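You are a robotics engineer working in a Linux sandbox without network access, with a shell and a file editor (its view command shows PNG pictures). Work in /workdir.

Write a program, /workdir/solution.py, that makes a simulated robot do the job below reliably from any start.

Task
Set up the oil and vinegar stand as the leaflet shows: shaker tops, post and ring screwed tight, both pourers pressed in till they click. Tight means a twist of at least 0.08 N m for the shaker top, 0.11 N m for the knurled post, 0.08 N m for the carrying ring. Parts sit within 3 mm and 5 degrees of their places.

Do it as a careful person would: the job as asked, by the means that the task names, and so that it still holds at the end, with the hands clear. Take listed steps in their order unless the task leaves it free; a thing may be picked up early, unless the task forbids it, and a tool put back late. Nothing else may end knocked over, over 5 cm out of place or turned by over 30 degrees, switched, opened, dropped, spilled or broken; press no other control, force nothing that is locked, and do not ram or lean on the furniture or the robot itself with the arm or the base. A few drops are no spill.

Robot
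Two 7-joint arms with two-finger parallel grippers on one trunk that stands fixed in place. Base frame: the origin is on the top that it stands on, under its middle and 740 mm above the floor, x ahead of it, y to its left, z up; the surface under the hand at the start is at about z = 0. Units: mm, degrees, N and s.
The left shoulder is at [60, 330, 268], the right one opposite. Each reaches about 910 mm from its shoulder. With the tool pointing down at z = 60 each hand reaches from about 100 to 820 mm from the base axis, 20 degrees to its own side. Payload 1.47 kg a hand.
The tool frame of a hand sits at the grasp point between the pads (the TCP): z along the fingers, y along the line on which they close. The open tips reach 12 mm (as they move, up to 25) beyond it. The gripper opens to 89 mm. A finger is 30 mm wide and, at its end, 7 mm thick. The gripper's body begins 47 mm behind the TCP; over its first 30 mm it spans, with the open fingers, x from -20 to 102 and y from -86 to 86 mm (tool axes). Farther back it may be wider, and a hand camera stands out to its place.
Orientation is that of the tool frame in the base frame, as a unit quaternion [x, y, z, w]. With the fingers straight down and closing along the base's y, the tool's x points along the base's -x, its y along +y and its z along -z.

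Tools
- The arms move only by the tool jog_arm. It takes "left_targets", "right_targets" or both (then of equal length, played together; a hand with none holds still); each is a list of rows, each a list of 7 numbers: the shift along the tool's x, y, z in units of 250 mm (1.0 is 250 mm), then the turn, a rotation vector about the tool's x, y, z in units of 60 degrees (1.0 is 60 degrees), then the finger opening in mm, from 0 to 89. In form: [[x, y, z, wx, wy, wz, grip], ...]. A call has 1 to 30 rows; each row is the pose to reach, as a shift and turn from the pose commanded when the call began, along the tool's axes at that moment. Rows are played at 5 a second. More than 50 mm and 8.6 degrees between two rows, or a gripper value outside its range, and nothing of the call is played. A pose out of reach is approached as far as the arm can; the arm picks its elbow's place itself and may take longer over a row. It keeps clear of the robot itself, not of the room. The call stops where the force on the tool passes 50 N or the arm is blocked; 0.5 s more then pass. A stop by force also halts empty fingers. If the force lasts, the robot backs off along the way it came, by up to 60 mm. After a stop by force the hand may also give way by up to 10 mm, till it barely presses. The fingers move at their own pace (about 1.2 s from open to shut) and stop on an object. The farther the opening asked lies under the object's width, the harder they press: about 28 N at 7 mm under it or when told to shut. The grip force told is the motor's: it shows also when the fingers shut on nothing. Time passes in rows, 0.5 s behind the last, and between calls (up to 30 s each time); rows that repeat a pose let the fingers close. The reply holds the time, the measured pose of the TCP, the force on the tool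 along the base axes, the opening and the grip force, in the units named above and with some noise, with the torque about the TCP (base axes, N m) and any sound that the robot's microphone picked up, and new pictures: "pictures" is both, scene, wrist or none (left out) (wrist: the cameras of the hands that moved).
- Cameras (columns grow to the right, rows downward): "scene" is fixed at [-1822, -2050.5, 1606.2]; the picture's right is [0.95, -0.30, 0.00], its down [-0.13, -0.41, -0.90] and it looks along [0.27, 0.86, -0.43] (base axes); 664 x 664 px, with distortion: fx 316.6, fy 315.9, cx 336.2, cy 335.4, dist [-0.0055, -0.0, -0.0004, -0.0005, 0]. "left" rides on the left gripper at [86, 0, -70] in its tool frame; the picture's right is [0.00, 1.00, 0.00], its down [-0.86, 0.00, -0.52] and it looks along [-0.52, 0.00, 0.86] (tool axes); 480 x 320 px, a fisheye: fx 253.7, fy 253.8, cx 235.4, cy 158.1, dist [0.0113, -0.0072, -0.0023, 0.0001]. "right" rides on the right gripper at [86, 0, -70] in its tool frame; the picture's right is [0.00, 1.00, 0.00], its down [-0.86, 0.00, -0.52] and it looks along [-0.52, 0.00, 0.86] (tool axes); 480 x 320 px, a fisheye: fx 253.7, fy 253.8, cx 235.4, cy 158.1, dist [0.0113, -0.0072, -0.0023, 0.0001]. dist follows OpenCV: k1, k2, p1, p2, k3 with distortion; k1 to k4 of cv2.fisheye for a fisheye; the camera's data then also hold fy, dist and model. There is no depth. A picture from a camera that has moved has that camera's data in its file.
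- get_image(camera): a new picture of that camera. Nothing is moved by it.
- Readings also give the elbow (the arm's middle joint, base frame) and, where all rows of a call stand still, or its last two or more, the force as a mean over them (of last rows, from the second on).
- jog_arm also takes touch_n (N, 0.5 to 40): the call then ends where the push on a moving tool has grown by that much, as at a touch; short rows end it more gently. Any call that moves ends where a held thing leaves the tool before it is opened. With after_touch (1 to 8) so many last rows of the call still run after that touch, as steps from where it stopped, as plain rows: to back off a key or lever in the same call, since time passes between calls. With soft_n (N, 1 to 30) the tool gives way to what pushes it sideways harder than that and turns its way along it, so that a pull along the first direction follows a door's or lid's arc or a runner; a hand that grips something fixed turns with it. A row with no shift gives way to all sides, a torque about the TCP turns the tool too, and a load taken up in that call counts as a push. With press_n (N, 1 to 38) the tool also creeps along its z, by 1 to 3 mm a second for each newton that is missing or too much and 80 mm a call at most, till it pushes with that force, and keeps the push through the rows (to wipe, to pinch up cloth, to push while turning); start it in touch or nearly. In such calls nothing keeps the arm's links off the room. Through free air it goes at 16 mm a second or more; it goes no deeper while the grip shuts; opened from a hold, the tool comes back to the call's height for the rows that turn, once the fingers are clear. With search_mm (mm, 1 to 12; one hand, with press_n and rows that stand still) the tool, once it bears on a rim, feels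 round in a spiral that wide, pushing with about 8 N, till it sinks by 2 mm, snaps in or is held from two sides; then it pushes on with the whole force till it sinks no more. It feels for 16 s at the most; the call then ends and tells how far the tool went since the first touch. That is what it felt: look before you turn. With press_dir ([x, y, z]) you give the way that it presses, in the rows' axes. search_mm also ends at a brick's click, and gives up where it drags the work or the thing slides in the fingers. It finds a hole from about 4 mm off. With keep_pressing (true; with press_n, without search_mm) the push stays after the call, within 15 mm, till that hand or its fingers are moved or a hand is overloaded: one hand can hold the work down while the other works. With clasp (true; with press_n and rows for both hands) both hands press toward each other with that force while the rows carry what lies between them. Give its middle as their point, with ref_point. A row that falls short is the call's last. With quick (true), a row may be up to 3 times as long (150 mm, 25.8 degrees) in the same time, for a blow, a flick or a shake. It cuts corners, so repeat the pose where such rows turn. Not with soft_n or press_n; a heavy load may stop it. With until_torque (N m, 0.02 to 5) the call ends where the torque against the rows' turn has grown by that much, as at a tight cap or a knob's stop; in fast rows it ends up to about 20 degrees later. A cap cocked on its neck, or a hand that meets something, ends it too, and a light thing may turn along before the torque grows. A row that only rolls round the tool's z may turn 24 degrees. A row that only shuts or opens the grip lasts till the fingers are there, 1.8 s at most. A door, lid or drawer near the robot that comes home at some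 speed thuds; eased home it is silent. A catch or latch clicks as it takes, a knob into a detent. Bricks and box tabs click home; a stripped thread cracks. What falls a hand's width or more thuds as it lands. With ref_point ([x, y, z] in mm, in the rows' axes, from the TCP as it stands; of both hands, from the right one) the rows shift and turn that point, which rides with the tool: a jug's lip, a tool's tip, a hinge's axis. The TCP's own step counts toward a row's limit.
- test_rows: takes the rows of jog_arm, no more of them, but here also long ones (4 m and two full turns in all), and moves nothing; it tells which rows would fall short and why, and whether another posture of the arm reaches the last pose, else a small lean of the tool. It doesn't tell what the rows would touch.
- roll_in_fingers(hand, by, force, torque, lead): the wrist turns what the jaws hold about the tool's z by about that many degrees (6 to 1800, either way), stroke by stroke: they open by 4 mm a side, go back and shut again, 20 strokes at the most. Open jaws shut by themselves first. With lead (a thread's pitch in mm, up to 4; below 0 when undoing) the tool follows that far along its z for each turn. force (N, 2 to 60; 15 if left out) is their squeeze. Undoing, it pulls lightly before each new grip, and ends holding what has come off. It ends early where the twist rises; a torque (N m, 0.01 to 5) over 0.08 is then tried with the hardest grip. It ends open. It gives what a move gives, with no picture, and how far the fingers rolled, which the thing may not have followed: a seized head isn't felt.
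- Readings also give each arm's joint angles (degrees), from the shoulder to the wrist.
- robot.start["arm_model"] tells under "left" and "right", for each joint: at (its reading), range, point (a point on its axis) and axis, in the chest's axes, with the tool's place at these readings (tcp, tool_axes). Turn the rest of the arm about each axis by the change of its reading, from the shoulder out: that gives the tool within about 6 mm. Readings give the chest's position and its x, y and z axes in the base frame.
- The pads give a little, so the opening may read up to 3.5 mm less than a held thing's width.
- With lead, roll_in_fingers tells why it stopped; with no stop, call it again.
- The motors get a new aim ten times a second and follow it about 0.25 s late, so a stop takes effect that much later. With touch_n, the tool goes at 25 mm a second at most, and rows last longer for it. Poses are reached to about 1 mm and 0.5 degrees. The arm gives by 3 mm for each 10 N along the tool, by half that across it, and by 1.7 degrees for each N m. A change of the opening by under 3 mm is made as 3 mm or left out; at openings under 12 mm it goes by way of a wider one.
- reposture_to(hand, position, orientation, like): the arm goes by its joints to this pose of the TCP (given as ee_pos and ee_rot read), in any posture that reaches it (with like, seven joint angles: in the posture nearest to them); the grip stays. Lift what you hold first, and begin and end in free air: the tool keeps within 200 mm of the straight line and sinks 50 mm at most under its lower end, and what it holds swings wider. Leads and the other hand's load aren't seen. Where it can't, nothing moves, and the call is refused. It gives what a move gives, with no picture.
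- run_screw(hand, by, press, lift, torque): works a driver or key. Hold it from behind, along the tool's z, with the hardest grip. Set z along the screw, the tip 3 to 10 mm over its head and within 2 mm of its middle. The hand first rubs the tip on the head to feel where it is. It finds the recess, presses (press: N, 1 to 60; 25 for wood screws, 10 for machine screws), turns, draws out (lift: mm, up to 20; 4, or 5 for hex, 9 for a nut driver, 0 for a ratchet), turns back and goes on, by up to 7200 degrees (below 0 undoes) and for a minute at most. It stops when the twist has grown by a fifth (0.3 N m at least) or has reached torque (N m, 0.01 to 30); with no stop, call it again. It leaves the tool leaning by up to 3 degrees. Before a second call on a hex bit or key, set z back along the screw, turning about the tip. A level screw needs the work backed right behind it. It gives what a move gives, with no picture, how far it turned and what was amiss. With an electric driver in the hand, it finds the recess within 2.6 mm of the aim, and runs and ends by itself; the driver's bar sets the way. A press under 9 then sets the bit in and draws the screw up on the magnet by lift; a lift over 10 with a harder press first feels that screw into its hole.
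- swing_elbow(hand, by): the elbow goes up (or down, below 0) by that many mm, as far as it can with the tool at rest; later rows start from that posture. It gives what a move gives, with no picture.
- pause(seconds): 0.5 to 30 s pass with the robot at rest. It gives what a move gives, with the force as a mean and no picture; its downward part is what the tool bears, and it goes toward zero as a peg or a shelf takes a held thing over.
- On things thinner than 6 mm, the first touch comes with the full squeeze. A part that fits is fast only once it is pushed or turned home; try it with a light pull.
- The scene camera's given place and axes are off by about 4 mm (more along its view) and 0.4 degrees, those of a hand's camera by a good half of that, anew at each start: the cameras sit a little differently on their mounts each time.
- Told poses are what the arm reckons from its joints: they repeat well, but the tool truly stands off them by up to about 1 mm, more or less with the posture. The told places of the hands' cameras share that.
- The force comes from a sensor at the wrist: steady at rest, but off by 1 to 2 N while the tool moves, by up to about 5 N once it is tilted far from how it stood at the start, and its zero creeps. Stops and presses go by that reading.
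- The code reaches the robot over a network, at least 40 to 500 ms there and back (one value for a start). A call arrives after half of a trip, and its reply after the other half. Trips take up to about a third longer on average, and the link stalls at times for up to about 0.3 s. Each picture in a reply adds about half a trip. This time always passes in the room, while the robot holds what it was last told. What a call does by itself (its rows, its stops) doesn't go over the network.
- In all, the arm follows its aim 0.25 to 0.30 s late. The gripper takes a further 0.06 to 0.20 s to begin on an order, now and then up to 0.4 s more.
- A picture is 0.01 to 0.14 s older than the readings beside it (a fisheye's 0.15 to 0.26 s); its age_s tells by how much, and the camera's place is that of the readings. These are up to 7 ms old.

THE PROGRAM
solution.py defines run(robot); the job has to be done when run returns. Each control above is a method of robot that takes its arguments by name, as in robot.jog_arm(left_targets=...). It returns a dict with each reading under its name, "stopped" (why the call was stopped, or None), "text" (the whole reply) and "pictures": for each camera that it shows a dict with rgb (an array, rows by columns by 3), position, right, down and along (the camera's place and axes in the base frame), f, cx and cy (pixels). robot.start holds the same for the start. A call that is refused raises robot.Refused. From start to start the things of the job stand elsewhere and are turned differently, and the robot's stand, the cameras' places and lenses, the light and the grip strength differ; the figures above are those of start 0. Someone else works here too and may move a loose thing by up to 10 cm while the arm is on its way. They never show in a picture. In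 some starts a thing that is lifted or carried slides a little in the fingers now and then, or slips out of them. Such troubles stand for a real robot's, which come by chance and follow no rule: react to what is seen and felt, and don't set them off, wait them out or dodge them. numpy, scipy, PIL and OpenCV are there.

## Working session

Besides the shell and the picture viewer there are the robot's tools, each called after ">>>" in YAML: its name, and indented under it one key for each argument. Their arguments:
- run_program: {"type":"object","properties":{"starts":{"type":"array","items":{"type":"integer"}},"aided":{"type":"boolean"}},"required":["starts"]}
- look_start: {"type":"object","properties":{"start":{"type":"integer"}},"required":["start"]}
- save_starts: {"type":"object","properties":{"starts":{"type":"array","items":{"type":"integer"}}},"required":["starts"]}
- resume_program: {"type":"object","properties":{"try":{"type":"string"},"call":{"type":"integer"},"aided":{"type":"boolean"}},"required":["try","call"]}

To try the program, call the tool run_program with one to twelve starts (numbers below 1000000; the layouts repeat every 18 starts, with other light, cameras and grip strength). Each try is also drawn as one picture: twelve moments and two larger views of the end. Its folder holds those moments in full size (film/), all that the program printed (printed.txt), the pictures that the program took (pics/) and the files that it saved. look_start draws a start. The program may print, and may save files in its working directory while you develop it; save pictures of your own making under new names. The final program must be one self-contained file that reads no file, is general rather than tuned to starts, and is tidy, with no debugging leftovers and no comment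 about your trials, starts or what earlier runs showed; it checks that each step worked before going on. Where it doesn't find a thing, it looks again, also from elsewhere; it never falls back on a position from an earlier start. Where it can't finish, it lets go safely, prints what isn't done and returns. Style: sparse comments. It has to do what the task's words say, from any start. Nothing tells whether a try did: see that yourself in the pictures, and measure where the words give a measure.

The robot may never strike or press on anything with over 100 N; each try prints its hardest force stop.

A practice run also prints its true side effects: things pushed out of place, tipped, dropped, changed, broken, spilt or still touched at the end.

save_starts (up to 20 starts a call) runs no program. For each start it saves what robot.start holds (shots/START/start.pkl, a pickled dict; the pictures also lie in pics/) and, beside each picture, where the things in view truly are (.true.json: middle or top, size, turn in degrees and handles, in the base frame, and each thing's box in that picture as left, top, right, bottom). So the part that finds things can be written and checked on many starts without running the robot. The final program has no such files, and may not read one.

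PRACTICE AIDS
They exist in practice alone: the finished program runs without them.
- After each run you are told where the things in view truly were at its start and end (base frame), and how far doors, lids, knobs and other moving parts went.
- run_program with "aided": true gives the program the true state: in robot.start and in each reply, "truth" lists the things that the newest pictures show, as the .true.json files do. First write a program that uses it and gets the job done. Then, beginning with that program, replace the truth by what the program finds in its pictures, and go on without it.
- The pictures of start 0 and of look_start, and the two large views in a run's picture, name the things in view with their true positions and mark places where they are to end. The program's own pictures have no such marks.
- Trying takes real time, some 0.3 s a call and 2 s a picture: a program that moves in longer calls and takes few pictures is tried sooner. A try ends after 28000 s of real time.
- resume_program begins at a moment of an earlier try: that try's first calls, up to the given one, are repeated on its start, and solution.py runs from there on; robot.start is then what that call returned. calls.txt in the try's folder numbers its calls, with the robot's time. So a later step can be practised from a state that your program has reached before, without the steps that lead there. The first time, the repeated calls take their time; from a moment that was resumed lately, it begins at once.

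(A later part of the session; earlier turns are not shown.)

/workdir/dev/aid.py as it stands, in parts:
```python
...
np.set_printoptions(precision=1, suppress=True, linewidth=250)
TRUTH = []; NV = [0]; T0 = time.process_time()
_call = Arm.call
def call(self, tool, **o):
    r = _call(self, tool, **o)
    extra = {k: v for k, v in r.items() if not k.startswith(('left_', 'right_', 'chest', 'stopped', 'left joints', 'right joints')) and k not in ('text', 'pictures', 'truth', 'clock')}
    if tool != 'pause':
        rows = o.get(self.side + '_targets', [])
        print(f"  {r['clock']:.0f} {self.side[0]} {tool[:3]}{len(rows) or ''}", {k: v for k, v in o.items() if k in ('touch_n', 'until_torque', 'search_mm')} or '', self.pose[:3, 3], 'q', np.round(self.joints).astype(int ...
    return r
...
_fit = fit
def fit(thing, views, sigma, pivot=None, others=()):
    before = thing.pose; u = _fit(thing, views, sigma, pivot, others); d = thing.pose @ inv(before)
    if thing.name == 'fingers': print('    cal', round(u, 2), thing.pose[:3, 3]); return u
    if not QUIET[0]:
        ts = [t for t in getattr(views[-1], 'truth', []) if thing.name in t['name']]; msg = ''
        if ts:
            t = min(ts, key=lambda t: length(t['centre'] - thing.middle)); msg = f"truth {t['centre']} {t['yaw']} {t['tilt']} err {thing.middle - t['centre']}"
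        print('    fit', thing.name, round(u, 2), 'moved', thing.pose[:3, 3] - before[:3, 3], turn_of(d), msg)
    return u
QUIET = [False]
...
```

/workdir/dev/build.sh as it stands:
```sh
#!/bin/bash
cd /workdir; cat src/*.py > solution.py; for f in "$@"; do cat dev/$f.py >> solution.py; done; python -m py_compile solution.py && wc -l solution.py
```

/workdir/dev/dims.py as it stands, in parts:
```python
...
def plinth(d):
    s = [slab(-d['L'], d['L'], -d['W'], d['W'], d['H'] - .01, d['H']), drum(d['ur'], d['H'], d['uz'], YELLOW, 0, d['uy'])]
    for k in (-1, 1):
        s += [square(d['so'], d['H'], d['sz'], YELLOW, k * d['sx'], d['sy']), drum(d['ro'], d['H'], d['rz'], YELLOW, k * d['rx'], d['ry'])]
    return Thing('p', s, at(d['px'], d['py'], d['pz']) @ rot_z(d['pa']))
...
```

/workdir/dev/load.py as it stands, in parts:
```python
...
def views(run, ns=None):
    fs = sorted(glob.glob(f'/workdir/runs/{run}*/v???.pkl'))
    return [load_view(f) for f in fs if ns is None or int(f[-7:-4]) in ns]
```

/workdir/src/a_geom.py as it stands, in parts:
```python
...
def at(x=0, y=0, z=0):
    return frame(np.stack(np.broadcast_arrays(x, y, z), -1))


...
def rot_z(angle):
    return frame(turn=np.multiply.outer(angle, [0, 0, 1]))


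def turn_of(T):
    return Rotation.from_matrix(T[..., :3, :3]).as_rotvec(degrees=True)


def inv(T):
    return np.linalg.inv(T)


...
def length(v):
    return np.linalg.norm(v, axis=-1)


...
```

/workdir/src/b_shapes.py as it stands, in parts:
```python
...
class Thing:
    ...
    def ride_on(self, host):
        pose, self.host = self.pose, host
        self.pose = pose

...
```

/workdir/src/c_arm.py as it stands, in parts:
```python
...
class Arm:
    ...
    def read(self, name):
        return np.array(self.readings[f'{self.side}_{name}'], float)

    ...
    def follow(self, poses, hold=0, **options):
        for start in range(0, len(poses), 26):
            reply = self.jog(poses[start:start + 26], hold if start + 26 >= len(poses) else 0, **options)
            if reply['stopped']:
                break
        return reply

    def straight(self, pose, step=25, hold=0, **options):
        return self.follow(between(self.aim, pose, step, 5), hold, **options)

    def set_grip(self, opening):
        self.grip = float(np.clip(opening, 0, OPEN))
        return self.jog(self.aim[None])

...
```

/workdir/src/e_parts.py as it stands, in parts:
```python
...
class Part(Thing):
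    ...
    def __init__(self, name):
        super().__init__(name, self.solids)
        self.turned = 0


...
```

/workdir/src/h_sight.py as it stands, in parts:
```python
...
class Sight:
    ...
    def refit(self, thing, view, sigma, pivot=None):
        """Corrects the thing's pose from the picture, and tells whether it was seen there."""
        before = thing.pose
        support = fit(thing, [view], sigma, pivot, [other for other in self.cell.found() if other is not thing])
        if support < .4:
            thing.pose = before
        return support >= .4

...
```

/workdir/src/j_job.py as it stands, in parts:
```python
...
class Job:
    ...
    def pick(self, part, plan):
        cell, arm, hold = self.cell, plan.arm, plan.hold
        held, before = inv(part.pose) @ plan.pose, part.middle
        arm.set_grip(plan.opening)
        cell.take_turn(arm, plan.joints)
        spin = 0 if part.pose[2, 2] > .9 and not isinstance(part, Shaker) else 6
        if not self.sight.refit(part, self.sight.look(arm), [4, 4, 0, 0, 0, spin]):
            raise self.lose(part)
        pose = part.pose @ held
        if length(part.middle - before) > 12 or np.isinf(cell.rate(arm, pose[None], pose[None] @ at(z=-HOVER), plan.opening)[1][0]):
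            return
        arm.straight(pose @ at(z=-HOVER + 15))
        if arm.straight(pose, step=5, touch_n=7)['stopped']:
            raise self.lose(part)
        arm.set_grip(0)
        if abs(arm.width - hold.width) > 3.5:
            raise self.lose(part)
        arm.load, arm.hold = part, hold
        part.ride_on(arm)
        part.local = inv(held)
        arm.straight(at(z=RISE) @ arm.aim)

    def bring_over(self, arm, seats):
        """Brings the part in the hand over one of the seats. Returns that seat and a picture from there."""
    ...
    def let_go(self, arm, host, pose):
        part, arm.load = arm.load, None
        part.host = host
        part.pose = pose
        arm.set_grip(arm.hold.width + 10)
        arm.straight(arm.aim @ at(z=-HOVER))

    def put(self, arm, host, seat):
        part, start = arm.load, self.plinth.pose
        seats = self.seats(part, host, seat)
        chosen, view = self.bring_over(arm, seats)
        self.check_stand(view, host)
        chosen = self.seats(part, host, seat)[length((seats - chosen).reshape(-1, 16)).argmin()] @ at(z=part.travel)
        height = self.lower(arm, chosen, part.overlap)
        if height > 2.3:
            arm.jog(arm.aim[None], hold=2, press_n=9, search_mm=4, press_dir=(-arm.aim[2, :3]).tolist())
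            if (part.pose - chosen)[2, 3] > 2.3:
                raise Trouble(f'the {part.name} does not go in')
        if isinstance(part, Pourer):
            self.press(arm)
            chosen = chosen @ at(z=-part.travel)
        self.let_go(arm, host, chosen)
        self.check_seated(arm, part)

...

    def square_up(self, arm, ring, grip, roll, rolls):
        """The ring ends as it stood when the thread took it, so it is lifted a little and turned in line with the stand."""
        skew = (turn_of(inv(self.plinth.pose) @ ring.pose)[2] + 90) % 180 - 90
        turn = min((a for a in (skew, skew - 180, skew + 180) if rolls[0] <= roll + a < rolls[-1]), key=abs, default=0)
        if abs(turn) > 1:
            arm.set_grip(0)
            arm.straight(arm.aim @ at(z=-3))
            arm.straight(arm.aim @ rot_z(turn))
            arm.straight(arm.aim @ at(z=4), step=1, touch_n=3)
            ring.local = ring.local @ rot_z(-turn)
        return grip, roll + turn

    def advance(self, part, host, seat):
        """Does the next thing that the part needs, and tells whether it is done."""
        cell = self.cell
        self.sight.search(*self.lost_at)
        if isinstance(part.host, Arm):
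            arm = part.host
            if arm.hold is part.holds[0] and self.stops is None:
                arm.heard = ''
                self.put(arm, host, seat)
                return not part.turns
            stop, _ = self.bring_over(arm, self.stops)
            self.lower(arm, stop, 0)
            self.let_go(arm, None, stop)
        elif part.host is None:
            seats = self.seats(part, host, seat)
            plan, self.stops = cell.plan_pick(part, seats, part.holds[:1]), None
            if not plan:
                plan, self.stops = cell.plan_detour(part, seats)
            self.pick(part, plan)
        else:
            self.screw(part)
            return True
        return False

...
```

>>> resume_program:
  try: "021_start3"
  call: 264
  aided: true

```text
start 3: the program ran to its end; ended at 472 s after 90 calls; force stops 0; side effects: ladoxydo handle is still touched; picture: runs/023_start3/film.png
truly, at the start (base frame, mm): salt shaker middle [440.0, -34.0, 29.0], turned 135.0 degrees; pepper shaker middle [413.0, 78.0, 29.0], turned 157.0 degrees; oil bottle middle [339.0, 270.0, 58.0], turned 158.0 degrees; vinegar bottle middle [395.0, 381.0, 58.0], turned -55.0 degrees; shaker top middle [126.0, -165.0, 9.0], turned -25.0 degrees; shaker top middle [212.0, -271.0, 9.0], turned -120.0 degrees; knurled post middle [358.0, -142.0, 75.0], turned -94.0 degrees; carrying ring middle [172.0, -12.0, 7.0], turned 73.0 degrees; pourer middle [542.0, -191.0, 11.0], turned -102.0 degrees; pourer middle [210.0, -130.0, 11.0], turned 128.0 degrees; fittings block middle [353.0, -202.0, 10.0], turned -94.0 degrees; marble plinth middle [305.0, 50.0, 20.0], turned -90.0 degrees; leaflet middle [636.0, 133.0, 133.0], turned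 -92.0 degrees
truly, at the end (base frame, mm): salt shaker middle [275.0, 88.0, 49.0], turned 180.0 degrees; pepper shaker middle [275.0, -2.0, 49.0], turned -179.0 degrees; oil bottle middle [339.0, 270.0, 58.0], turned 158.0 degrees; vinegar bottle middle [395.0, 381.0, 58.0], turned -55.0 degrees; shaker top middle [275.0, -2.0, 77.0], turned -133.0 degrees; shaker top middle [275.0, 88.0, 77.0], turned 104.0 degrees; knurled post middle [324.0, 43.0, 90.0], turned -151.0 degrees; carrying ring middle [324.0, 43.0, 179.0], turned -128.0 degrees; pourer middle [542.0, -191.0, 11.0], turned -102.0 degrees; pourer middle [210.0, -130.0, 11.0], turned 128.0 degrees; marble plinth middle [311.0, 43.0, 20.0], turned -90.0 degrees; fittings block middle [353.0, -201.0, 10.0], turned -94.0 degrees; leaflet middle [636.0, 133.0, 133.0], turned -92.0 degrees
ng', [323.0, 43.0, 182.0], 89.0, 0), ('inth', [311.0, 43.0, 20.0], -90.0, 0)]
30 0.2 turned 30.0 T [-0.04 -0.02  0.01] F [-0.3  0.5  0.5] q7 102.4  None [('post', [323.0, 43.0, 90.0], -146.0, 0), ('ring', [324.0, 43.0, 182.0], 58.0, 0), ('inth', [311.0, 43.0, 20.0], -90.0, 0)]
150 0.2 turned 149.9 T [ 0.01 -0.08  0.01] F [-1.2  4.2  1.3] q7 -43.4  None [('post', [323.0, 43.0, 90.0], -146.0, 0), ('ring', [324.0, 43.0, 181.0], -91.0, 0), ('inth', [311.0, 43.0, 20.0], -90.0, 0)]
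30 0.2 turned 29.7 T [-0.01  0.01 -0.01] F [-0.2  0.3  0.7] q7 102.1  None [('post', [323.0, 43.0, 90.0], -146.0, 0), ('ring', [324.0, 43.0, 181.0], -121.0, 0), ('inth', [311.0, 43.0, 20.0], -90.0, 0)]
150 0.2 turned 149.9 T [0.13 0.03 0.02] F [1.  2.6 0.5] q7 -43.7  None [('post', [323.0, 43.0, 90.0], -146.0, 0), ('ring', [323.0, 43.0, 181.0], 89.0, 0), ('inth', [311.0, 43.0, 20.0], -90.0, 0)]
30 0.2 turned 29.9 T [-0.03  0.03  0.02] F [0.  0.5 0.5] q7 102.3  None [('post', [323.0, 43.0, 90.0], -146.0, 0), ('ring', [324.0, 43.0, 181.0], 59.0, 0), ('inth', [311.0, 43.0, 20.0], -90.0, 0)]
150 0.2 turned 149.9 T [-0.02  0.02 -0.01] F [0.5 0.4 0.5] q7 -43.6  None [('post', [323.0, 43.0, 90.0], -146.0, 0), ('ring', [323.0, 43.0, 180.0], -91.0, 0), ('inth', [311.0, 43.0, 20.0], -90.0, 0)]
30 0.2 turned 29.7 T [-0.01 -0.03 -0.01] F [-0.4  0.3  0.7] q7 102.7  None [('post', [323.0, 43.0, 90.0], -146.0, 0), ('ring', [324.0, 43.0, 180.0], -121.0, 0), ('inth', [311.0, 43.0, 20.0], -90.0, 0)]
150 0.2 turned 149.9 T [0.18 0.06 0.03] F [0.3 2.2 0.9] q7 -44.0  None [('post', [323.0, 43.0, 90.0], -146.0, 0), ('ring', [323.0, 43.0, 180.0], 89.0, 0), ('inth', [311.0, 43.0, 20.0], -90.0, 0)]
30 0.2 turned 29.7 T [-0.04 -0.05  0.02] F [-0.3  0.4  0.6] q7 102.5  None [('post', [323.0, 43.0, 90.0], -146.0, 0), ('ring', [323.0, 43.0, 179.0], 59.0, 0), ('inth', [311.0, 43.0, 20.0], -90.0, 0)]
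150 0.2 turned 149.9 T [-0.03 -0.05  0.  ] F [-0.2  0.1  0.3] q7 -43.9  None [('post', [323.0, 43.0, 90.0], -146.0, 0), ('ring', [323.0, 43.0, 179.0], -91.0, 0), ('inth', [311.0, 43.0, 20.0], -90.0, 0)]
30 0.2 turned 29.6 T [-0.03 -0.02  0.12] F [-0.3  0.1  0.5] q7 102.8  None [('post', [323.0, 43.0, 90.0], -146.0, 0), ('ring', [323.0, 43.0, 179.0], -121.0, 0), ('inth', [311.0, 43.0, 20.0], -90.0, 0)]
150 0.2 turned 7.0 T [-0.08 -0.08  0.63] F [-1.8 -1.7  0.5] q7 95.5 stopped in row 3 (le None [('post', [324.0, 43.0, 90.0], -151.0, 0), ('ring', [324.0, 43.0, 179.0], -128.0, 0), ('inth', [311.0, 43.0, 20.0], -90.0, 0)]
```

```bash
cd /workdir && cut -c1-200 runs/023_start3/printed.txt | sed -e "s/('inth'/(P/" -e "s/'ring', //" | head -40
```

```text
[('post', [323.0, 43.0, 90.0], -146.0, 0), ([323.0, 43.0, 183.0], 164.0, 0), (P, [311.0, 43.0, 20.0], -90.0, 0)] [ 45.2 -17.3   1.5 127.7   0.5  69.5  31.3]
164.82575120832584
6.9
[322.8  43.  209. ] [0.5 1.  0.3] [([323.0, 43.0, 183.0], 165.0, 0), (P, [311.0, 43.0, 20.0], -90.0, 0)]
[323.2  42.7 210.4] [-2.   3.2  0.8] [([324.0, 43.0, 184.0], 165.0, 0), (P, [311.0, 43.0, 20.0], -90.0, 0)]
[323.4  42.5 212. ] [-0.8  0.8 -0.7] [([324.0, 43.0, 185.0], 165.0, 0), (P, [311.0, 43.0, 20.0], -90.0, 0)]
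[323.3  42.8 212.8] [-0.5  0.5 -0.5] [([324.0, 43.0, 186.0], 165.0, 0), (P, [311.0, 43.0, 20.0], -90.0, 0)]
[323.4  42.6 213.6] [-0.1  0.1 -0.3] [([324.0, 43.0, 187.0], 165.0, 0), (P, [311.0, 43.0, 20.0], -90.0, 0)]
[323.2  42.9 214.9] [ 0.3  0.4 -0.4] [([324.0, 43.0, 189.0], 165.0, 0), (P, [311.0, 43.0, 20.0], -90.0, 0)]
[323.3  42.6 216.1] [ 0.   0.2 -0.2] [([324.0, 43.0, 190.0], 165.0, 0), (P, [311.0, 43.0, 20.0], -90.0, 0)]
[323.3  42.6 216.9] [ 0.   0.4 -0.2] [([324.0, 43.0, 190.0], 165.0, 0), (P, [311.0, 43.0, 20.0], -90.0, 0)]
-37 0.1 turned -36.8 T [-0.01  0.02  0.  ] F [ 0.2  0.  -0.3] q7 67.5  None [('post', [323.0, 43.0, 90.0], -146.0, 0), ([324.0, 43.0, 191.0], -158.0, 0), (P, [311.0, 43.0, 20.0], -90.0, 0
[322.8  43.  209.2] [-0.3  0.4  0.3] stopped in row 10 (left hand): the force on the tool changed by as much as was asked; the commanded pose now lies on the row's line, as far along as the tool got [
[322.7  43.1 209.2] [ 0.1 -0.2 -2. ] [([323.0, 43.0, 183.0], -158.0, 0), (P, [311.0, 43.0, 20.0], -90.0, 0)]
[323.1  42.7 210.9] [-0.5  1.2  0.5] [([324.0, 43.0, 185.0], -158.0, 0), (P, [311.0, 43.0, 20.0], -90.0, 0)]
[323.1  42.7 212.2] [ 0.   0.  -0.3] [([324.0, 43.0, 186.0], -158.0, 0), (P, [311.0, 43.0, 20.0], -90.0, 0)]
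[323.1  42.8 213. ] [0.1 0.1 0. ] [([324.0, 43.0, 186.0], -158.0, 0), (P, [311.0, 43.0, 20.0], -90.0, 0)]
[323.   43.  213.7] [ 0.   0.3 -0.2] [([324.0, 43.0, 187.0], -158.0, 0), (P, [311.0, 43.0, 20.0], -90.0, 0)]
[323.   42.9 214.7] [ 0.1  0.2 -0.6] [([324.0, 43.0, 188.0], -158.0, 0), (P, [311.0, 43.0, 20.0], -90.0, 0)]
[323.   43.  215.6] [-0.1  0.3 -0.4] [([324.0, 43.0, 189.0], -158.0, 0), (P, [311.0, 43.0, 20.0], -90.0, 0)]
[323.   42.8 217.1] [-0.2  0.3 -0.4] [([324.0, 43.0, 191.0], -158.0, 0), (P, [311.0, 43.0, 20.0], -90.0, 0)]
-37 0.1 turned -37.1 T [-0.02 -0.04  0.01] F [-0.2  0.2 -0.2] q7 103.4  None [('post', [323.0, 43.0, 90.0], -146.0, 0), ([324.0, 43.0, 191.0], -121.0, 0), (P, [311.0, 43.0, 20.0], -90.0, 
[323.1  42.8 209.1] [-0.5  0.   0.6] stopped in row 10 (left hand): the force on the tool changed by as much as was asked; the commanded pose now lies on the row's line, as far along as the tool got [
150 0.2 turned 150.0 T [-0.01 -0.02  0.01] F [0.7 1.  0.2] q7 -43.7  None [('post', [323.0, 43.0, 90.0], -146.0, 0), ([323.0, 43.0, 182.0], 89.0, 0), (P, [311.0, 43.0, 20.0], -90.0, 0)]
30 0.2 turned 30.0 T [-0.04 -0.02  0.01] F [-0.3  0.5  0.5] q7 102.4  None [('post', [323.0, 43.0, 90.0], -146.0, 0), ([324.0, 43.0, 182.0], 58.0, 0), (P, [311.0, 43.0, 20.0], -90.0, 0)]
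150 0.2 turned 149.9 T [ 0.01 -0.08  0.01] F [-1.2  4.2  1.3] q7 -43.4  None [('post', [323.0, 43.0, 90.0], -146.0, 0), ([324.0, 43.0, 181.0], -91.0, 0), (P, [311.0, 43.0, 20.0], -90.0, 0
30 0.2 turned 29.7 T [-0.01  0.01 -0.01] F [-0.2  0.3  0.7] q7 102.1  None [('post', [323.0, 43.0, 90.0], -146.0, 0), ([324.0, 43.0, 181.0], -121.0, 0), (P, [311.0, 43.0, 20.0], -90.0, 0)
150 0.2 turned 149.9 T [0.13 0.03 0.02] F [1.  2.6 0.5] q7 -43.7  None [('post', [323.0, 43.0, 90.0], -146.0, 0), ([323.0, 43.0, 181.0], 89.0, 0), (P, [311.0, 43.0, 20.0], -90.0, 0)]
30 0.2 turned 29.9 T [-0.03  0.03  0.02] F [0.  0.5 0.5] q7 102.3  None [('post', [323.0, 43.0, 90.0], -146.0, 0), ([324.0, 43.0, 181.0], 59.0, 0), (P, [311.0, 43.0, 20.0], -90.0, 0)]
150 0.2 turned 149.9 T [-0.02  0.02 -0.01] F [0.5 0.4 0.5] q7 -43.6  None [('post', [323.0, 43.0, 90.0], -146.0, 0), ([323.0, 43.0, 180.0], -91.0, 0), (P, [311.0, 43.0, 20.0], -90.0, 0)]
30 0.2 turned 29.7 T [-0.01 -0.03 -0.01] F [-0.4  0.3  0.7] q7 102.7  None [('post', [323.0, 43.0, 90.0], -146.0, 0), ([324.0, 43.0, 180.0], -121.0, 0), (P, [311.0, 43.0, 20.0], -90.0, 0)
150 0.2 turned 149.9 T [0.18 0.06 0.03] F [0.3 2.2 0.9] q7 -44.0  None [('post', [323.0, 43.0, 90.0], -146.0, 0), ([323.0, 43.0, 180.0], 89.0, 0), (P, [311.0, 43.0, 20.0], -90.0, 0)]
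30 0.2 turned 29.7 T [-0.04 -0.05  0.02] F [-0.3  0.4  0.6] q7 102.5  None [('post', [323.0, 43.0, 90.0], -146.0, 0), ([323.0, 43.0, 179.0], 59.0, 0), (P, [311.0, 43.0, 20.0], -90.0, 0)]
150 0.2 turned 149.9 T [-0.03 -0.05  0.  ] F [-0.2  0.1  0.3] q7 -43.9  None [('post', [323.0, 43.0, 90.0], -146.0, 0), ([323.0, 43.0, 179.0], -91.0, 0), (P, [311.0, 43.0, 20.0], -90.0, 0
30 0.2 turned 29.6 T [-0.03 -0.02  0.12] F [-0.3  0.1  0.5] q7 102.8  None [('post', [323.0, 43.0, 90.0], -146.0, 0), ([323.0, 43.0, 179.0], -121.0, 0), (P, [311.0, 43.0, 20.0], -90.0, 0)
150 0.2 turned 7.0 T [-0.08 -0.08  0.63] F [-1.8 -1.7  0.5] q7 95.5 stopped in row 3 (le None [('post', [324.0, 43.0, 90.0], -151.0, 0), ([324.0, 43.0, 179.0], -128.0, 0), (P, [311.0, 43.
```

```bash
cd /workdir && python - <<'EOF'
p='src/j_job.py'; s=open(p).read()
old=s[s.index("    def square_up"):s.index("    def advance")]
new='''    def square_up(self, arm, ring, grip, roll, rolls):
        """The ring ends as it stood when the thread took it, so it is lifted off and put back in line with the stand."""
        skew = (turn_of(inv(self.plinth.pose) @ ring.pose)[2] + 90) % 180 - 92
        turn = min((a for a in (skew, skew - 180, skew + 180) if rolls[0] <= roll + a < rolls[-1]), key=abs, default=0)
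        if abs(turn) < 2:
            return grip, roll
        arm.set_grip(0)
        arm.straight(arm.aim @ at(z=-5), step=.35)
        arm.straight(arm.aim @ rot_z(turn))
        arm.straight(arm.aim @ at(z=8), step=1, touch_n=4)
        ring.local = ring.local @ rot_z(-turn)
        return grip, roll + turn

'''
s=s.replace(old,new)
s=s.replace('''        arm.straight(at(z=RISE) @ arm.aim)

    def bring_over''','''        arm.follow(at(z=np.array([.5, 1, 2, 3, 5, 10, RISE])) @ arm.aim)

    def bring_over''')
s=s.replace('''        elif part.host is None:
            seats = self.seats(part, host, seat)
''','''        elif part.host is None and part.placed and length((inv(host.pose @ seat) @ part.pose)[:3, 3]) < 3 + part.travel:
            part.ride_on(host)
            return not part.turns
        elif part.host is None:
            seats = self.seats(part, host, seat)
''')
s=s.replace('''        self.let_go(arm, host, chosen)
''','''        part.placed = True
        self.let_go(arm, host, chosen)
''')
open(p,'w').write(s)
p='src/e_parts.py'; s=open(p).read()
s=s.replace("        self.turned = 0\n","        self.turned, self.placed = 0, False\n"); open(p,'w').write(s)
p='src/h_sight.py'; s=open(p).read()
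s=s.replace("support < .4","support < .3").replace("support >= .4","support >= .3"); open(p,'w').write(s)
p='dev/aid.py'; s=open(p).read()
s=s.replace("    before = thing.pose; u = _fit(","""    if thing.name != 'fingers' and not QUIET[0]:
        FITS.append(dict(view=views[-1].n, name=thing.name, before=thing.pose, sigma=sigma, pivot=pivot, others=[(o.name, o.pose) for o in others], held=isinstance(thing.host, Arm))); pickle.dump(FITS, open('fits.pkl', 'wb'))
    before = thing.pose; u = _fit(""").replace("TRUTH = [];","FITS = []; TRUTH = [];")
s=s.replace("    r = _call(self, tool, **o)\n","""    try: r = _call(self, tool, **o)
    except Trouble: print('  REFUSED', tool, np.round(self.joints), np.round(o.get('like', [])), np.round(o.get('position', []))); raise
""")
open(p,'w').write(s)
EOF
dev/build.sh aid truthpose aid_detect
```

```text
1236 solution.py
```

>>> run_program:
  starts: [3,0,1,2]
  aided: true

```text
start 3: the program ran to its end; ended at 352 s after 228 calls; force stops 0; side effects: none; picture: runs/024_start3/film.png
truly, at the start (base frame, mm): salt shaker middle [440.0, -34.0, 29.0], turned 135.0 degrees; pepper shaker middle [413.0, 78.0, 29.0], turned 157.0 degrees; oil bottle middle [339.0, 270.0, 58.0], turned 158.0 degrees; vinegar bottle middle [395.0, 381.0, 58.0], turned -55.0 degrees; shaker top middle [126.0, -165.0, 9.0], turned -25.0 degrees; shaker top middle [212.0, -271.0, 9.0], turned -120.0 degrees; knurled post middle [358.0, -142.0, 75.0], turned -94.0 degrees; carrying ring middle [172.0, -12.0, 7.0], turned 73.0 degrees; pourer middle [542.0, -191.0, 11.0], turned -102.0 degrees; pourer middle [210.0, -130.0, 11.0], turned 128.0 degrees; fittings block middle [353.0, -202.0, 10.0], turned -94.0 degrees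; marble plinth middle [305.0, 50.0, 20.0], turned -90.0 degrees; leaflet middle [636.0, 133.0, 133.0], turned -92.0 degrees
truly, at the end (base frame, mm): salt shaker middle [270.0, 93.0, 49.0], turned -179.0 degrees; pepper shaker middle [270.0, 3.0, 49.0], turned 180.0 degrees; oil bottle middle [339.0, 270.0, 58.0], turned 158.0 degrees; vinegar bottle middle [395.0, 381.0, 58.0], turned -55.0 degrees; shaker top middle [270.0, 3.0, 77.0], turned 136.0 degrees; shaker top middle [270.0, 93.0, 77.0], turned 106.0 degrees; knurled post middle [318.0, 49.0, 90.0], turned -119.0 degrees; carrying ring middle [318.0, 49.0, 183.0], turned 135.0 degrees; pourer middle [542.0, -191.0, 11.0], turned -102.0 degrees; pourer middle [210.0, -130.0, 11.0], turned 128.0 degrees; marble plinth middle [306.0, 49.0, 20.0], turned -89.0 degrees; fittings block middle [353.0, -202.0, 10.0], turned -94.0 degrees; leaflet middle [636.0, 133.0, 133.0], turned -92.0 degrees
 [ 0.2  0.  -0.7] Tz 0.03  
  350 l jog3  [292.2  22.6 182.9] q [ 85  35   1 112 -56 115 154] w 50.4 F [ 0.2  0.  -0.7] Tz 0.03  {'left hand out of reach, approached as far as the arm can': 'row 2 (row 2: the arm would meet the other arm; short by 23.0 mm and 0.0 degrees)'}
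out of reach
  352 l jog2  [292.4  22.8 183. ] q [ 85  35   1 112 -56 115 154] w 50.4 F [ 0.3  0.  -0.7] Tz 0.04  {'left hand out of reach, approached as far as the arm can': 'row 1 (row 1: the arm would meet the other arm; short by 20.0 mm and 0.0 degrees)'}
Traceback (most recent call last):
  File "solution.py", line 1157, in run
    if self.advance(part, host, seat):
       ~~~~~~~~~~~~^^^^^^^^^^^^^^^^^^
  File "solution.py", line 1113, in advance
    self.put(arm, host, seat)
    ~~~~~~~~^^^^^^^^^^^^^^^^^
  File "solution.py", line 1024, in put
    self.let_go(arm, host, chosen)
    ~~~~~~~~~~~^^^^^^^^^^^^^^^^^^^
  File "solution.py", line 1007, in let_go
    arm.straight(arm.aim @ at(z=-HOVER))
    ~~~~~~~~~~~~^^^^^^^^^^^^^^^^^^^^^^^^
  File "solution.py", line 402, in straight
    return self.follow(between(self.aim, pose, step, 5), hold, **options)
           ~~~~~~~~~~~^^^^^^^^^^^^^^^^^^^^^^^^^^^^^^^^^^^^^^^^^^^^^^^^^^^
  File "solution.py", line 396, in follow
    reply = self.jog(poses[start:start + 26], hold if start + 26 >= len(poses) else 0, **options)
  File "solution.py", line 391, in jog
    raise Trouble(reply['stopped'] or 'out of reach')
<run_path>.Trouble: out of reach

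During handling of the above exception, another exception occurred:

Traceback (most recent call last):
  File "solution.py", line 1215, in run
    try: _run(robot)
         ~~~~^^^^^^^
  File "solution.py", line 1171, in run
    Job(robot).run()
    ~~~~~~~~~~~~~~^^
  File "solution.py", line 1162, in run
    self.recover()
    ~~~~~~~~~~~~^^
  File "solution.py", line 1141, in recover
    arm.straight(at(z=RISE) @ arm.aim if arm.load else arm.aim @ at(z=-40))
    ~~~~~~~~~~~~^^^^^^^^^^^^^^^^^^^^^^^^^^^^^^^^^^^^^^^^^^^^^^^^^^^^^^^^^^^
  File "solution.py", line 402, in straight
    return self.follow(between(self.aim, pose, step, 5), hold, **options)
           ~~~~~~~~~~~^^^^^^^^^^^^^^^^^^^^^^^^^^^^^^^^^^^^^^^^^^^^^^^^^^^
  File "solution.py", line 396, in follow
    reply = self.jog(poses[start:start + 26], hold if start + 26 >= len(poses) else 0, **options)
  File "solution.py", line 391, in jog
    raise Trouble(reply['stopped'] or 'out of reach')
<run_path>.Trouble: out of reach

cpu 7.3783888

start 0: the program ran to its end; ended at 552 s after 388 calls; force stops 0; side effects: none; picture: runs/024_start0/film.png
truly, at the start (base frame, mm): salt shaker middle [272.0, 148.0, 29.0], turned -31.0 degrees; pepper shaker middle [229.0, -221.0, 29.0], turned 173.0 degrees; oil bottle middle [418.0, 136.0, 58.0], turned -130.0 degrees; vinegar bottle middle [149.0, 120.0, 58.0], turned -165.0 degrees; shaker top middle [257.0, -326.0, 9.0], turned 134.0 degrees; shaker top middle [180.0, -341.0, 9.0], turned -79.0 degrees; knurled post middle [368.0, -246.0, 75.0], turned -91.0 degrees; carrying ring middle [440.0, -21.0, 7.0], turned -56.0 degrees; pourer middle [125.0, -161.0, 11.0], turned 48.0 degrees; leaflet middle [635.0, -140.0, 133.0],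 turned -100.0 degrees; marble plinth middle [305.0, -50.0, 20.0], turned -90.0 degrees
truly, at the end (base frame, mm): salt shaker middle [269.0, -5.0, 49.0], turned -90.0 degrees; pepper shaker middle [269.0, -95.0, 49.0], turned 179.0 degrees; oil bottle middle [336.0, 8.0, 78.0], turned 151.0 degrees; vinegar bottle middle [335.0, -107.0, 78.0], turned -120.0 degrees; shaker top middle [269.0, -5.0, 77.0], turned 16.0 degrees; shaker top middle [269.0, -95.0, 77.0], turned 88.0 degrees; knurled post middle [317.0, -50.0, 90.0], turned -60.0 degrees; carrying ring middle [317.0, -50.0, 179.0], turned -94.0 degrees; pourer middle [67.0, -185.0, 11.0], turned -88.0 degrees; pourer middle [125.0, -161.0, 11.0], turned 48.0 degrees
D reposture_to [68. 22.  2. 95.  8. 72. 80.] [ 82.  20.   0. 116.  20.  48. 159.] [  88. -181.   88.]
reposture_to was refused: it found no way there; nothing moved
  516 l jog1  [ 217.  -182.4  179.2] q [68 22  2 95  8 72 80] w 32.4 F [-0.1 -0.1  0. ] Tz 0.00  
  REFUSED reposture_to [68. 22.  2. 95.  8. 72. 80.] [ 82.  20.   0. 116.  20.  48. 159.] [  88. -181.   88.]
reposture_to was refused: it found no way there; nothing moved
  520 l jog1  [ 217.  -182.4  179.2] q [68 22  2 95  8 72 80] w 32.4 F [ 0.  -0.1  0.2] Tz 0.00  
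  REFUSED reposture_to [68. 22.  2. 95.  8. 72. 80.] [ 82.  27.   0. 104.  16.  60. 163.] [  88. -193.   89.]
reposture_to was refused: it found no way there; nothing moved
  524 l jog1  [ 217.  -182.4  179.2] q [68 22  2 95  8 72 80] w 32.4 F [ 0.  -0.2  0.1] Tz 0.00  
  REFUSED reposture_to [68. 22.  2. 95.  8. 72. 80.] [ 82.  20.   0. 116.  20.  48. 159.] [  88. -181.   88.]
reposture_to was refused: it found no way there; nothing moved
  528 l jog1  [ 217.  -182.4  179.2] q [68 22  2 95  8 72 80] w 32.4 F [-0.1 -0.2  0.1] Tz 0.00  
  REFUSED reposture_to [68. 22.  2. 95.  8. 72. 80.] [ 82.  27.   0. 104.  16.  60. 163.] [  88. -193.   89.]
reposture_to was refused: it found no way there; nothing moved
  532 l jog1  [ 217.  -182.4  179.2] q [68 22  2 95  8 72 80] w 32.4 F [ 0.  -0.2  0. ] Tz 0.00  
  REFUSED reposture_to [68. 22.  2. 95.  8. 72. 80.] [ 82.  20.   0. 116.  20.  48. 159.] [  88. -181.   88.]
reposture_to was refused: it found no way there; nothing moved
  537 l jog1  [ 217.  -182.4  179.2] q [68 22  2 95  8 72 80] w 32.4 F [-0.1 -0.2  0.1] Tz 0.00  
  REFUSED reposture_to [68. 22.  2. 95.  8. 72. 80.] [ 82.  27.   0. 104.  16.  60. 163.] [  88. -193.   89.]
reposture_to was refused: it found no way there; nothing moved
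  541 l jog1  [ 217.  -182.4  179.2] q [68 22  2 95  8 72 80] w 32.4 F [-0.2  0.   0.1] Tz 0.00  
  REFUSED reposture_to [68. 22.  2. 95.  8. 72. 80.] [ 82.  20.   0. 116.  20.  48. 159.] [  88. -181.   88.]
reposture_to was refused: it found no way there; nothing moved
giving up at pourer
  546 l rep  [431.5 -11.4 293.6] q [38 10  2 93  6 83 53] w 32.4 F [-0.4 -0.4  0.2] Tz 0.00  
  548 l rep  [496.4 239.7 398.9] q [ 20  -2 -10  90   2  95  27] w 32.4 F [-0.2 -0.4  0.3] Tz 0.01  
  551 l rep  [402.2 453.7 486.8] q [-19 -14  -1  88   0 106   0] w 32.4 F [-0.3 -0.5 -0.1] Tz 0.01  
  552 r rep  [ 338.7 -564.4  487.1] q [-39 -14  -1  88   0 106   0] w 44.0 F [ 0.2 -0.1  0.3] Tz -0.01  
cpu 11.907939628

start 1: the program ran to its end; ended at 466 s after 241 calls; force stops 0; side effects: none; picture: runs/024_start1/film.png
truly, at the start (base frame, mm): salt shaker middle [241.0, 56.0, 29.0], turned -151.0 degrees; pepper shaker middle [199.0, 108.0, 29.0], turned -60.0 degrees; oil bottle middle [27.0, 148.0, 58.0], turned -20.0 degrees; vinegar bottle middle [143.0, 48.0, 58.0], turned -103.0 degrees; shaker top middle [366.0, -253.0, 9.0], turned -34.0 degrees; shaker top middle [669.0, -63.0, 9.0], turned 92.0 degrees; knurled post middle [495.0, -181.0, 75.0], turned -54.0 degrees; carrying ring middle [208.0, -196.0, 7.0], turned -142.0 degrees; pourer middle [430.0, -17.0, 11.0], turned -145.0 degrees; pourer middle [395.0, -336.0, 11.0], turned 12.0 degrees; leaflet middle [474.0, 191.0, 133.0], turned -51.0 degrees; fittings block middle [530.0, -229.0, 10.0], turned -54.0 degrees; marble plinth middle [322.0, -102.0, 20.0], turned -45.0 degrees
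truly, at the end (base frame, mm): salt shaker middle [264.0, -96.0, 49.0], turned -136.0 degrees; pepper shaker middle [328.0, -160.0, 49.0], turned -135.0 degrees; oil bottle middle [27.0, 148.0, 58.0], turned -20.0 degrees; vinegar bottle middle [143.0, 48.0, 58.0], turned -103.0 degrees; shaker top middle [264.0, -96.0, 77.0], turned 163.0 degrees; shaker top middle [328.0, -160.0, 77.0], turned -75.0 degrees; knurled post middle [330.0, -94.0, 90.0], turned -27.0 degrees; carrying ring middle [316.0, -221.0, 12.0], turned -132.0 degrees; pourer middle [430.0, -17.0, 11.0], turned -145.0 degrees; pourer middle [395.0, -336.0, 11.0], turned 12.0 degrees; leaflet middle [474.0, 191.0, 133.0], turned -51.0 degrees
0] w 31.8 F [-0.3 -0.4  0.4] Tz 0.00  
  354 l rep  [403.1  58.1 358.3] q [ 37  -5   1 101   1  87 -45] w 67.0 F [0.  0.2 0.1] Tz -0.01  
  355 l rep  [245.9 -93.6 216.8] q [ 64   4   1 113   3  69 -90] w 67.0 F [-0.6 -0.3 -0.5] Tz 0.00  
  358 l rep  [ 198.9 -185.1   86.3] q [  75   19    1  120   -7   34 -151] w 67.0 F [-0.4  0.2 -0.3] Tz 0.00  
VIEW 28 pick left cpu 6
    fit carrying ring 0.71 moved [ 0.7 -1.1  0. ] [0.  0.  0.6] truth [208.0, -196.0, 7.0] -142.0 98 err [ 0.8 -1.6  0.1]
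  361 l jog1  [ 201.5 -188.6   72.2] q [  75   21    1  120   -7   32 -150] w 67.0 F [ 0.   0.1 -0.2] Tz -0.01  
  363 l jog9 {'touch_n': 7} [ 205.5 -192.9   26.8] q [  74   28    1  119   -8   27 -150] w 67.0 F [ 0.1  0.  -0.4] Tz -0.01  
  366 l jog1  [ 205.3 -192.8   27. ] q [  74   28    1  119   -8   27 -150] w 40.7 F [ 0.  -0.1 -0.1] Tz -0.01  
  368 l jog7  [ 204.8 -192.4   51.6] q [  74   24    2  119   -8   30 -150] w 40.7 F [ 0.1  0.1 -1.1] Tz -0.01  
  370 l rep  [ 291.8 -143.4  233.5] q [  58    4    2  114   14   53 -144] w 0.0 F [ 1.2 -0.1  1.8] Tz -0.06 stopped (left hand): the held thing left the tool; the commanded pose is no 
stopped (left hand): the held thing left the tool; the commanded pose is now the measured one
  373 l jog1  [ 289.4 -143.   231.5] q [  58    4    2  115   14   53 -144] w 11.8 F [-0.3 -0.1 -0.6] Tz 0.01  
  377 l jog1  [ 289.4 -142.9  231.4] q [  58    4    2  115   14   53 -144] w 88.8 F [-0.1  0.  -0.1] Tz 0.01  
  379 l rep  [178.9 -57.6 199.8] q [  73  -17    1  143   -4   45 -162] w 88.8 F [-0.1  0.  -0.5] Tz -0.03  
    cal 0.61 [ 1.9  2.4 -3.4]
VIEW 29 search left cpu 6
  found carrying ring [316.0, -221.0, 12.0] 84
no way to take hold of the carrying ring
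no way to take hold of the carrying ring
no way to take hold of the carrying ring
no way to take hold of the carrying ring
no way to take hold of the carrying ring
no way to take hold of the carrying ring
no way to take hold of the carrying ring
no way to take hold of the carrying ring
no way to take hold of the carrying ring
no way to take hold of the carrying ring
no way to take hold of the carrying ring
no way to take hold of the carrying ring
no way to take hold of the carrying ring
no way to take hold of the carrying ring
giving up at carrying ring
  463 l rep  [376.2  55.1 345.3] q [ 42 -16   0 115  -2  76 -81] w 88.8 F [-0.1  0.1 -0.2] Tz -0.03  
  466 l rep  [418.5 267.4 487.4] q [ 11 -14  -1  88   0 106   0] w 88.8 F [-0.4  0.  -0.3] Tz -0.02  
cpu 33.659309011

start 2: the program ran to its end; ended at 799 s after 440 calls; force stops 0; side effects: ladoxydo oil pourer is still touched; picture: runs/024_start2/film.png
truly, at the start (base frame, mm): salt shaker middle [464.0, -151.0, 29.0], turned -47.0 degrees; pepper shaker middle [757.0, 67.0, 29.0], turned -20.0 degrees; oil bottle middle [603.0, 94.0, 58.0], turned 79.0 degrees; vinegar bottle middle [772.0, -163.0, 58.0], turned 92.0 degrees; shaker top middle [320.0, 112.0, 9.0], turned 26.0 degrees; shaker top middle [95.0, 143.0, 9.0], turned -91.0 degrees; knurled post middle [267.0, -93.0, 75.0], turned -172.0 degrees; carrying ring middle [488.0, 142.0, 7.0], turned 97.0 degrees; pourer middle [287.0, -6.0, 11.0], turned 161.0 degrees; pourer middle [232.0, 11.0, 11.0], turned 95.0 degrees; marble plinth middle [450.0, -5.0, 20.0], turned -180.0 degrees; leaflet middle [516.0, -364.0, 133.0], turned -178.0 degrees; fittings block middle [208.0, -101.0, 10.0], turned -172.0 degrees
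truly, at the end (base frame, mm): salt shaker middle [495.0, 30.0, 49.0], turned 0.0 degrees; pepper shaker middle [405.0, 31.0, 49.0], turned -91.0 degrees; oil bottle middle [508.0, -35.0, 78.0], turned 120.0 degrees; vinegar bottle middle [392.0, -34.0, 78.0], turned 91.0 degrees; shaker top middle [495.0, 30.0, 77.0], turned 180.0 degrees; shaker top middle [405.0, 31.0, 77.0], turned 89.0 degrees; knurled post middle [450.0, -17.0, 90.0], turned -166.0 degrees; carrying ring middle [450.0, -17.0, 179.0], turned -5.0 degrees; pourer middle [374.0, 511.0, 465.0], turned 94.0 degrees; pourer middle [232.0, 11.0, 11.0], turned 95.0 degrees; leaflet middle [516.0, -364.0, 133.0], turned -178.0 degrees
not where it was
  746 l rep  [445.7 348.5 315.6] q [ -20   51    2   63   40  158 -141] w 21.6 F [0.7 1.1 1. ] Tz 0.09  
VIEW 62 search left cpu 12
  750 l rep  [473.2 199.9 202.2] q [ -14   37   -1  107   64  116 -147] w 21.6 F [-0.1  0.7  0.3] Tz 0.06  
VIEW 63 search left cpu 12
  found plinth [450.0, -5.0, 20.0] 0
  754 l rep  [508.5 -13.8 191.1] q [  12   30    1  122  104   90 -151] w 21.6 F [-0.3  0.4  0.5] Tz 0.03  
VIEW 64 bring_over left cpu 12
    fit pourer 0.79 moved [0.1 0.  0.1] [-0.1 -0.   0. ] truth [508.0, -35.0, 191.0] 75.0 1 err [ 0.2 -0.4 -0.2]
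    fit plinth 0.0 moved [0. 0. 0.] [0. 0. 0.] truth [450.0, -5.0, 20.0] 180.0 0 err [0.  0.  0.1]
the plinth is not where it was
  761 l rep  [550.1 199.5 224.8] q [ -15   29    0  117   85  101 -145] w 21.6 F [-0.3 -0.2  0.1] Tz 0.04  
VIEW 65 search left cpu 12
  found plinth [450.0, -5.0, 20.0] 0
  765 l rep  [514.7 -14.3 191.4] q [   9   39    2  106   89   97 -144] w 21.6 F [-0.1  0.5  0.4] Tz 0.05  
VIEW 66 bring_over left cpu 12
    fit pourer 0.82 moved [-0.1  0.1  0.1] [ 0.   0.1 -0. ] truth [508.0, -34.0, 191.0] 60.0 1 err [ 0.2 -0.5 -0.2]
    fit plinth 0.0 moved [0. 0. 0.] [0. 0. 0.] truth [450.0, -5.0, 20.0] 180.0 0 err [0.  0.  0.1]
the plinth is not where it was
  773 l rep  [461.  235.2 209. ] q [ -18   39    3   99   52  120 -155] w 21.6 F [0.  1.  0.4] Tz 0.08  
  775 l rep  [314.2 479.5 258.6] q [ -42   38    0   91   17  145 -166] w 21.6 F [0.  1.  0.6] Tz 0.10  
VIEW 67 search left cpu 12
  780 l rep  [493.1 350.2 223.6] q [ -27   46    0   81   49  130 -145] w 21.6 F [0.  0.7 0.4] Tz 0.05  
  782 l rep  [648.8 199.9 256.2] q [ -14   54    2   71   80  113 -124] w 21.6 F [0.1 0.7 0.6] Tz 0.01  
VIEW 68 search left cpu 13
  found plinth [450.0, -5.0, 20.0] 0
  786 l rep  [519.6 -14.3 191.2] q [   9   50    2   87   79  107 -136] w 21.6 F [0.3 0.9 0.7] Tz 0.04  
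VIEW 69 bring_over left cpu 13
    fit pourer 0.77 moved [ 0.  -0.1 -0. ] [-0.2 -0.1  0. ] truth [509.0, -33.0, 192.0] 45.0 1 err [-0.5  0.  -1. ]
    fit plinth 0.0 moved [0. 0. 0.] [0. 0. 0.] truth [450.0, -5.0, 20.0] 180.0 0 err [0.  0.  0.1]
the plinth is not where it was
giving up at pourer
  794 l rep  [523.2 243.7 321.6] q [-11  18   1  87  40 107 -68] w 21.6 F [ 0.2  0.4 -0.1] Tz 0.00  
  798 l rep  [375.  511.8 486.8] q [-30 -14   0  88   0 106   0] w 21.6 F [ 0.4 -0.3 -0.5] Tz 0.01  
  799 r rep  [ 424.  -330.2  487.4] q [  1 -14  -1  88   0 106   0] w 31.6 F [0.4 0.8 0.3] Tz -0.01  
cpu 12.733436847999998
```

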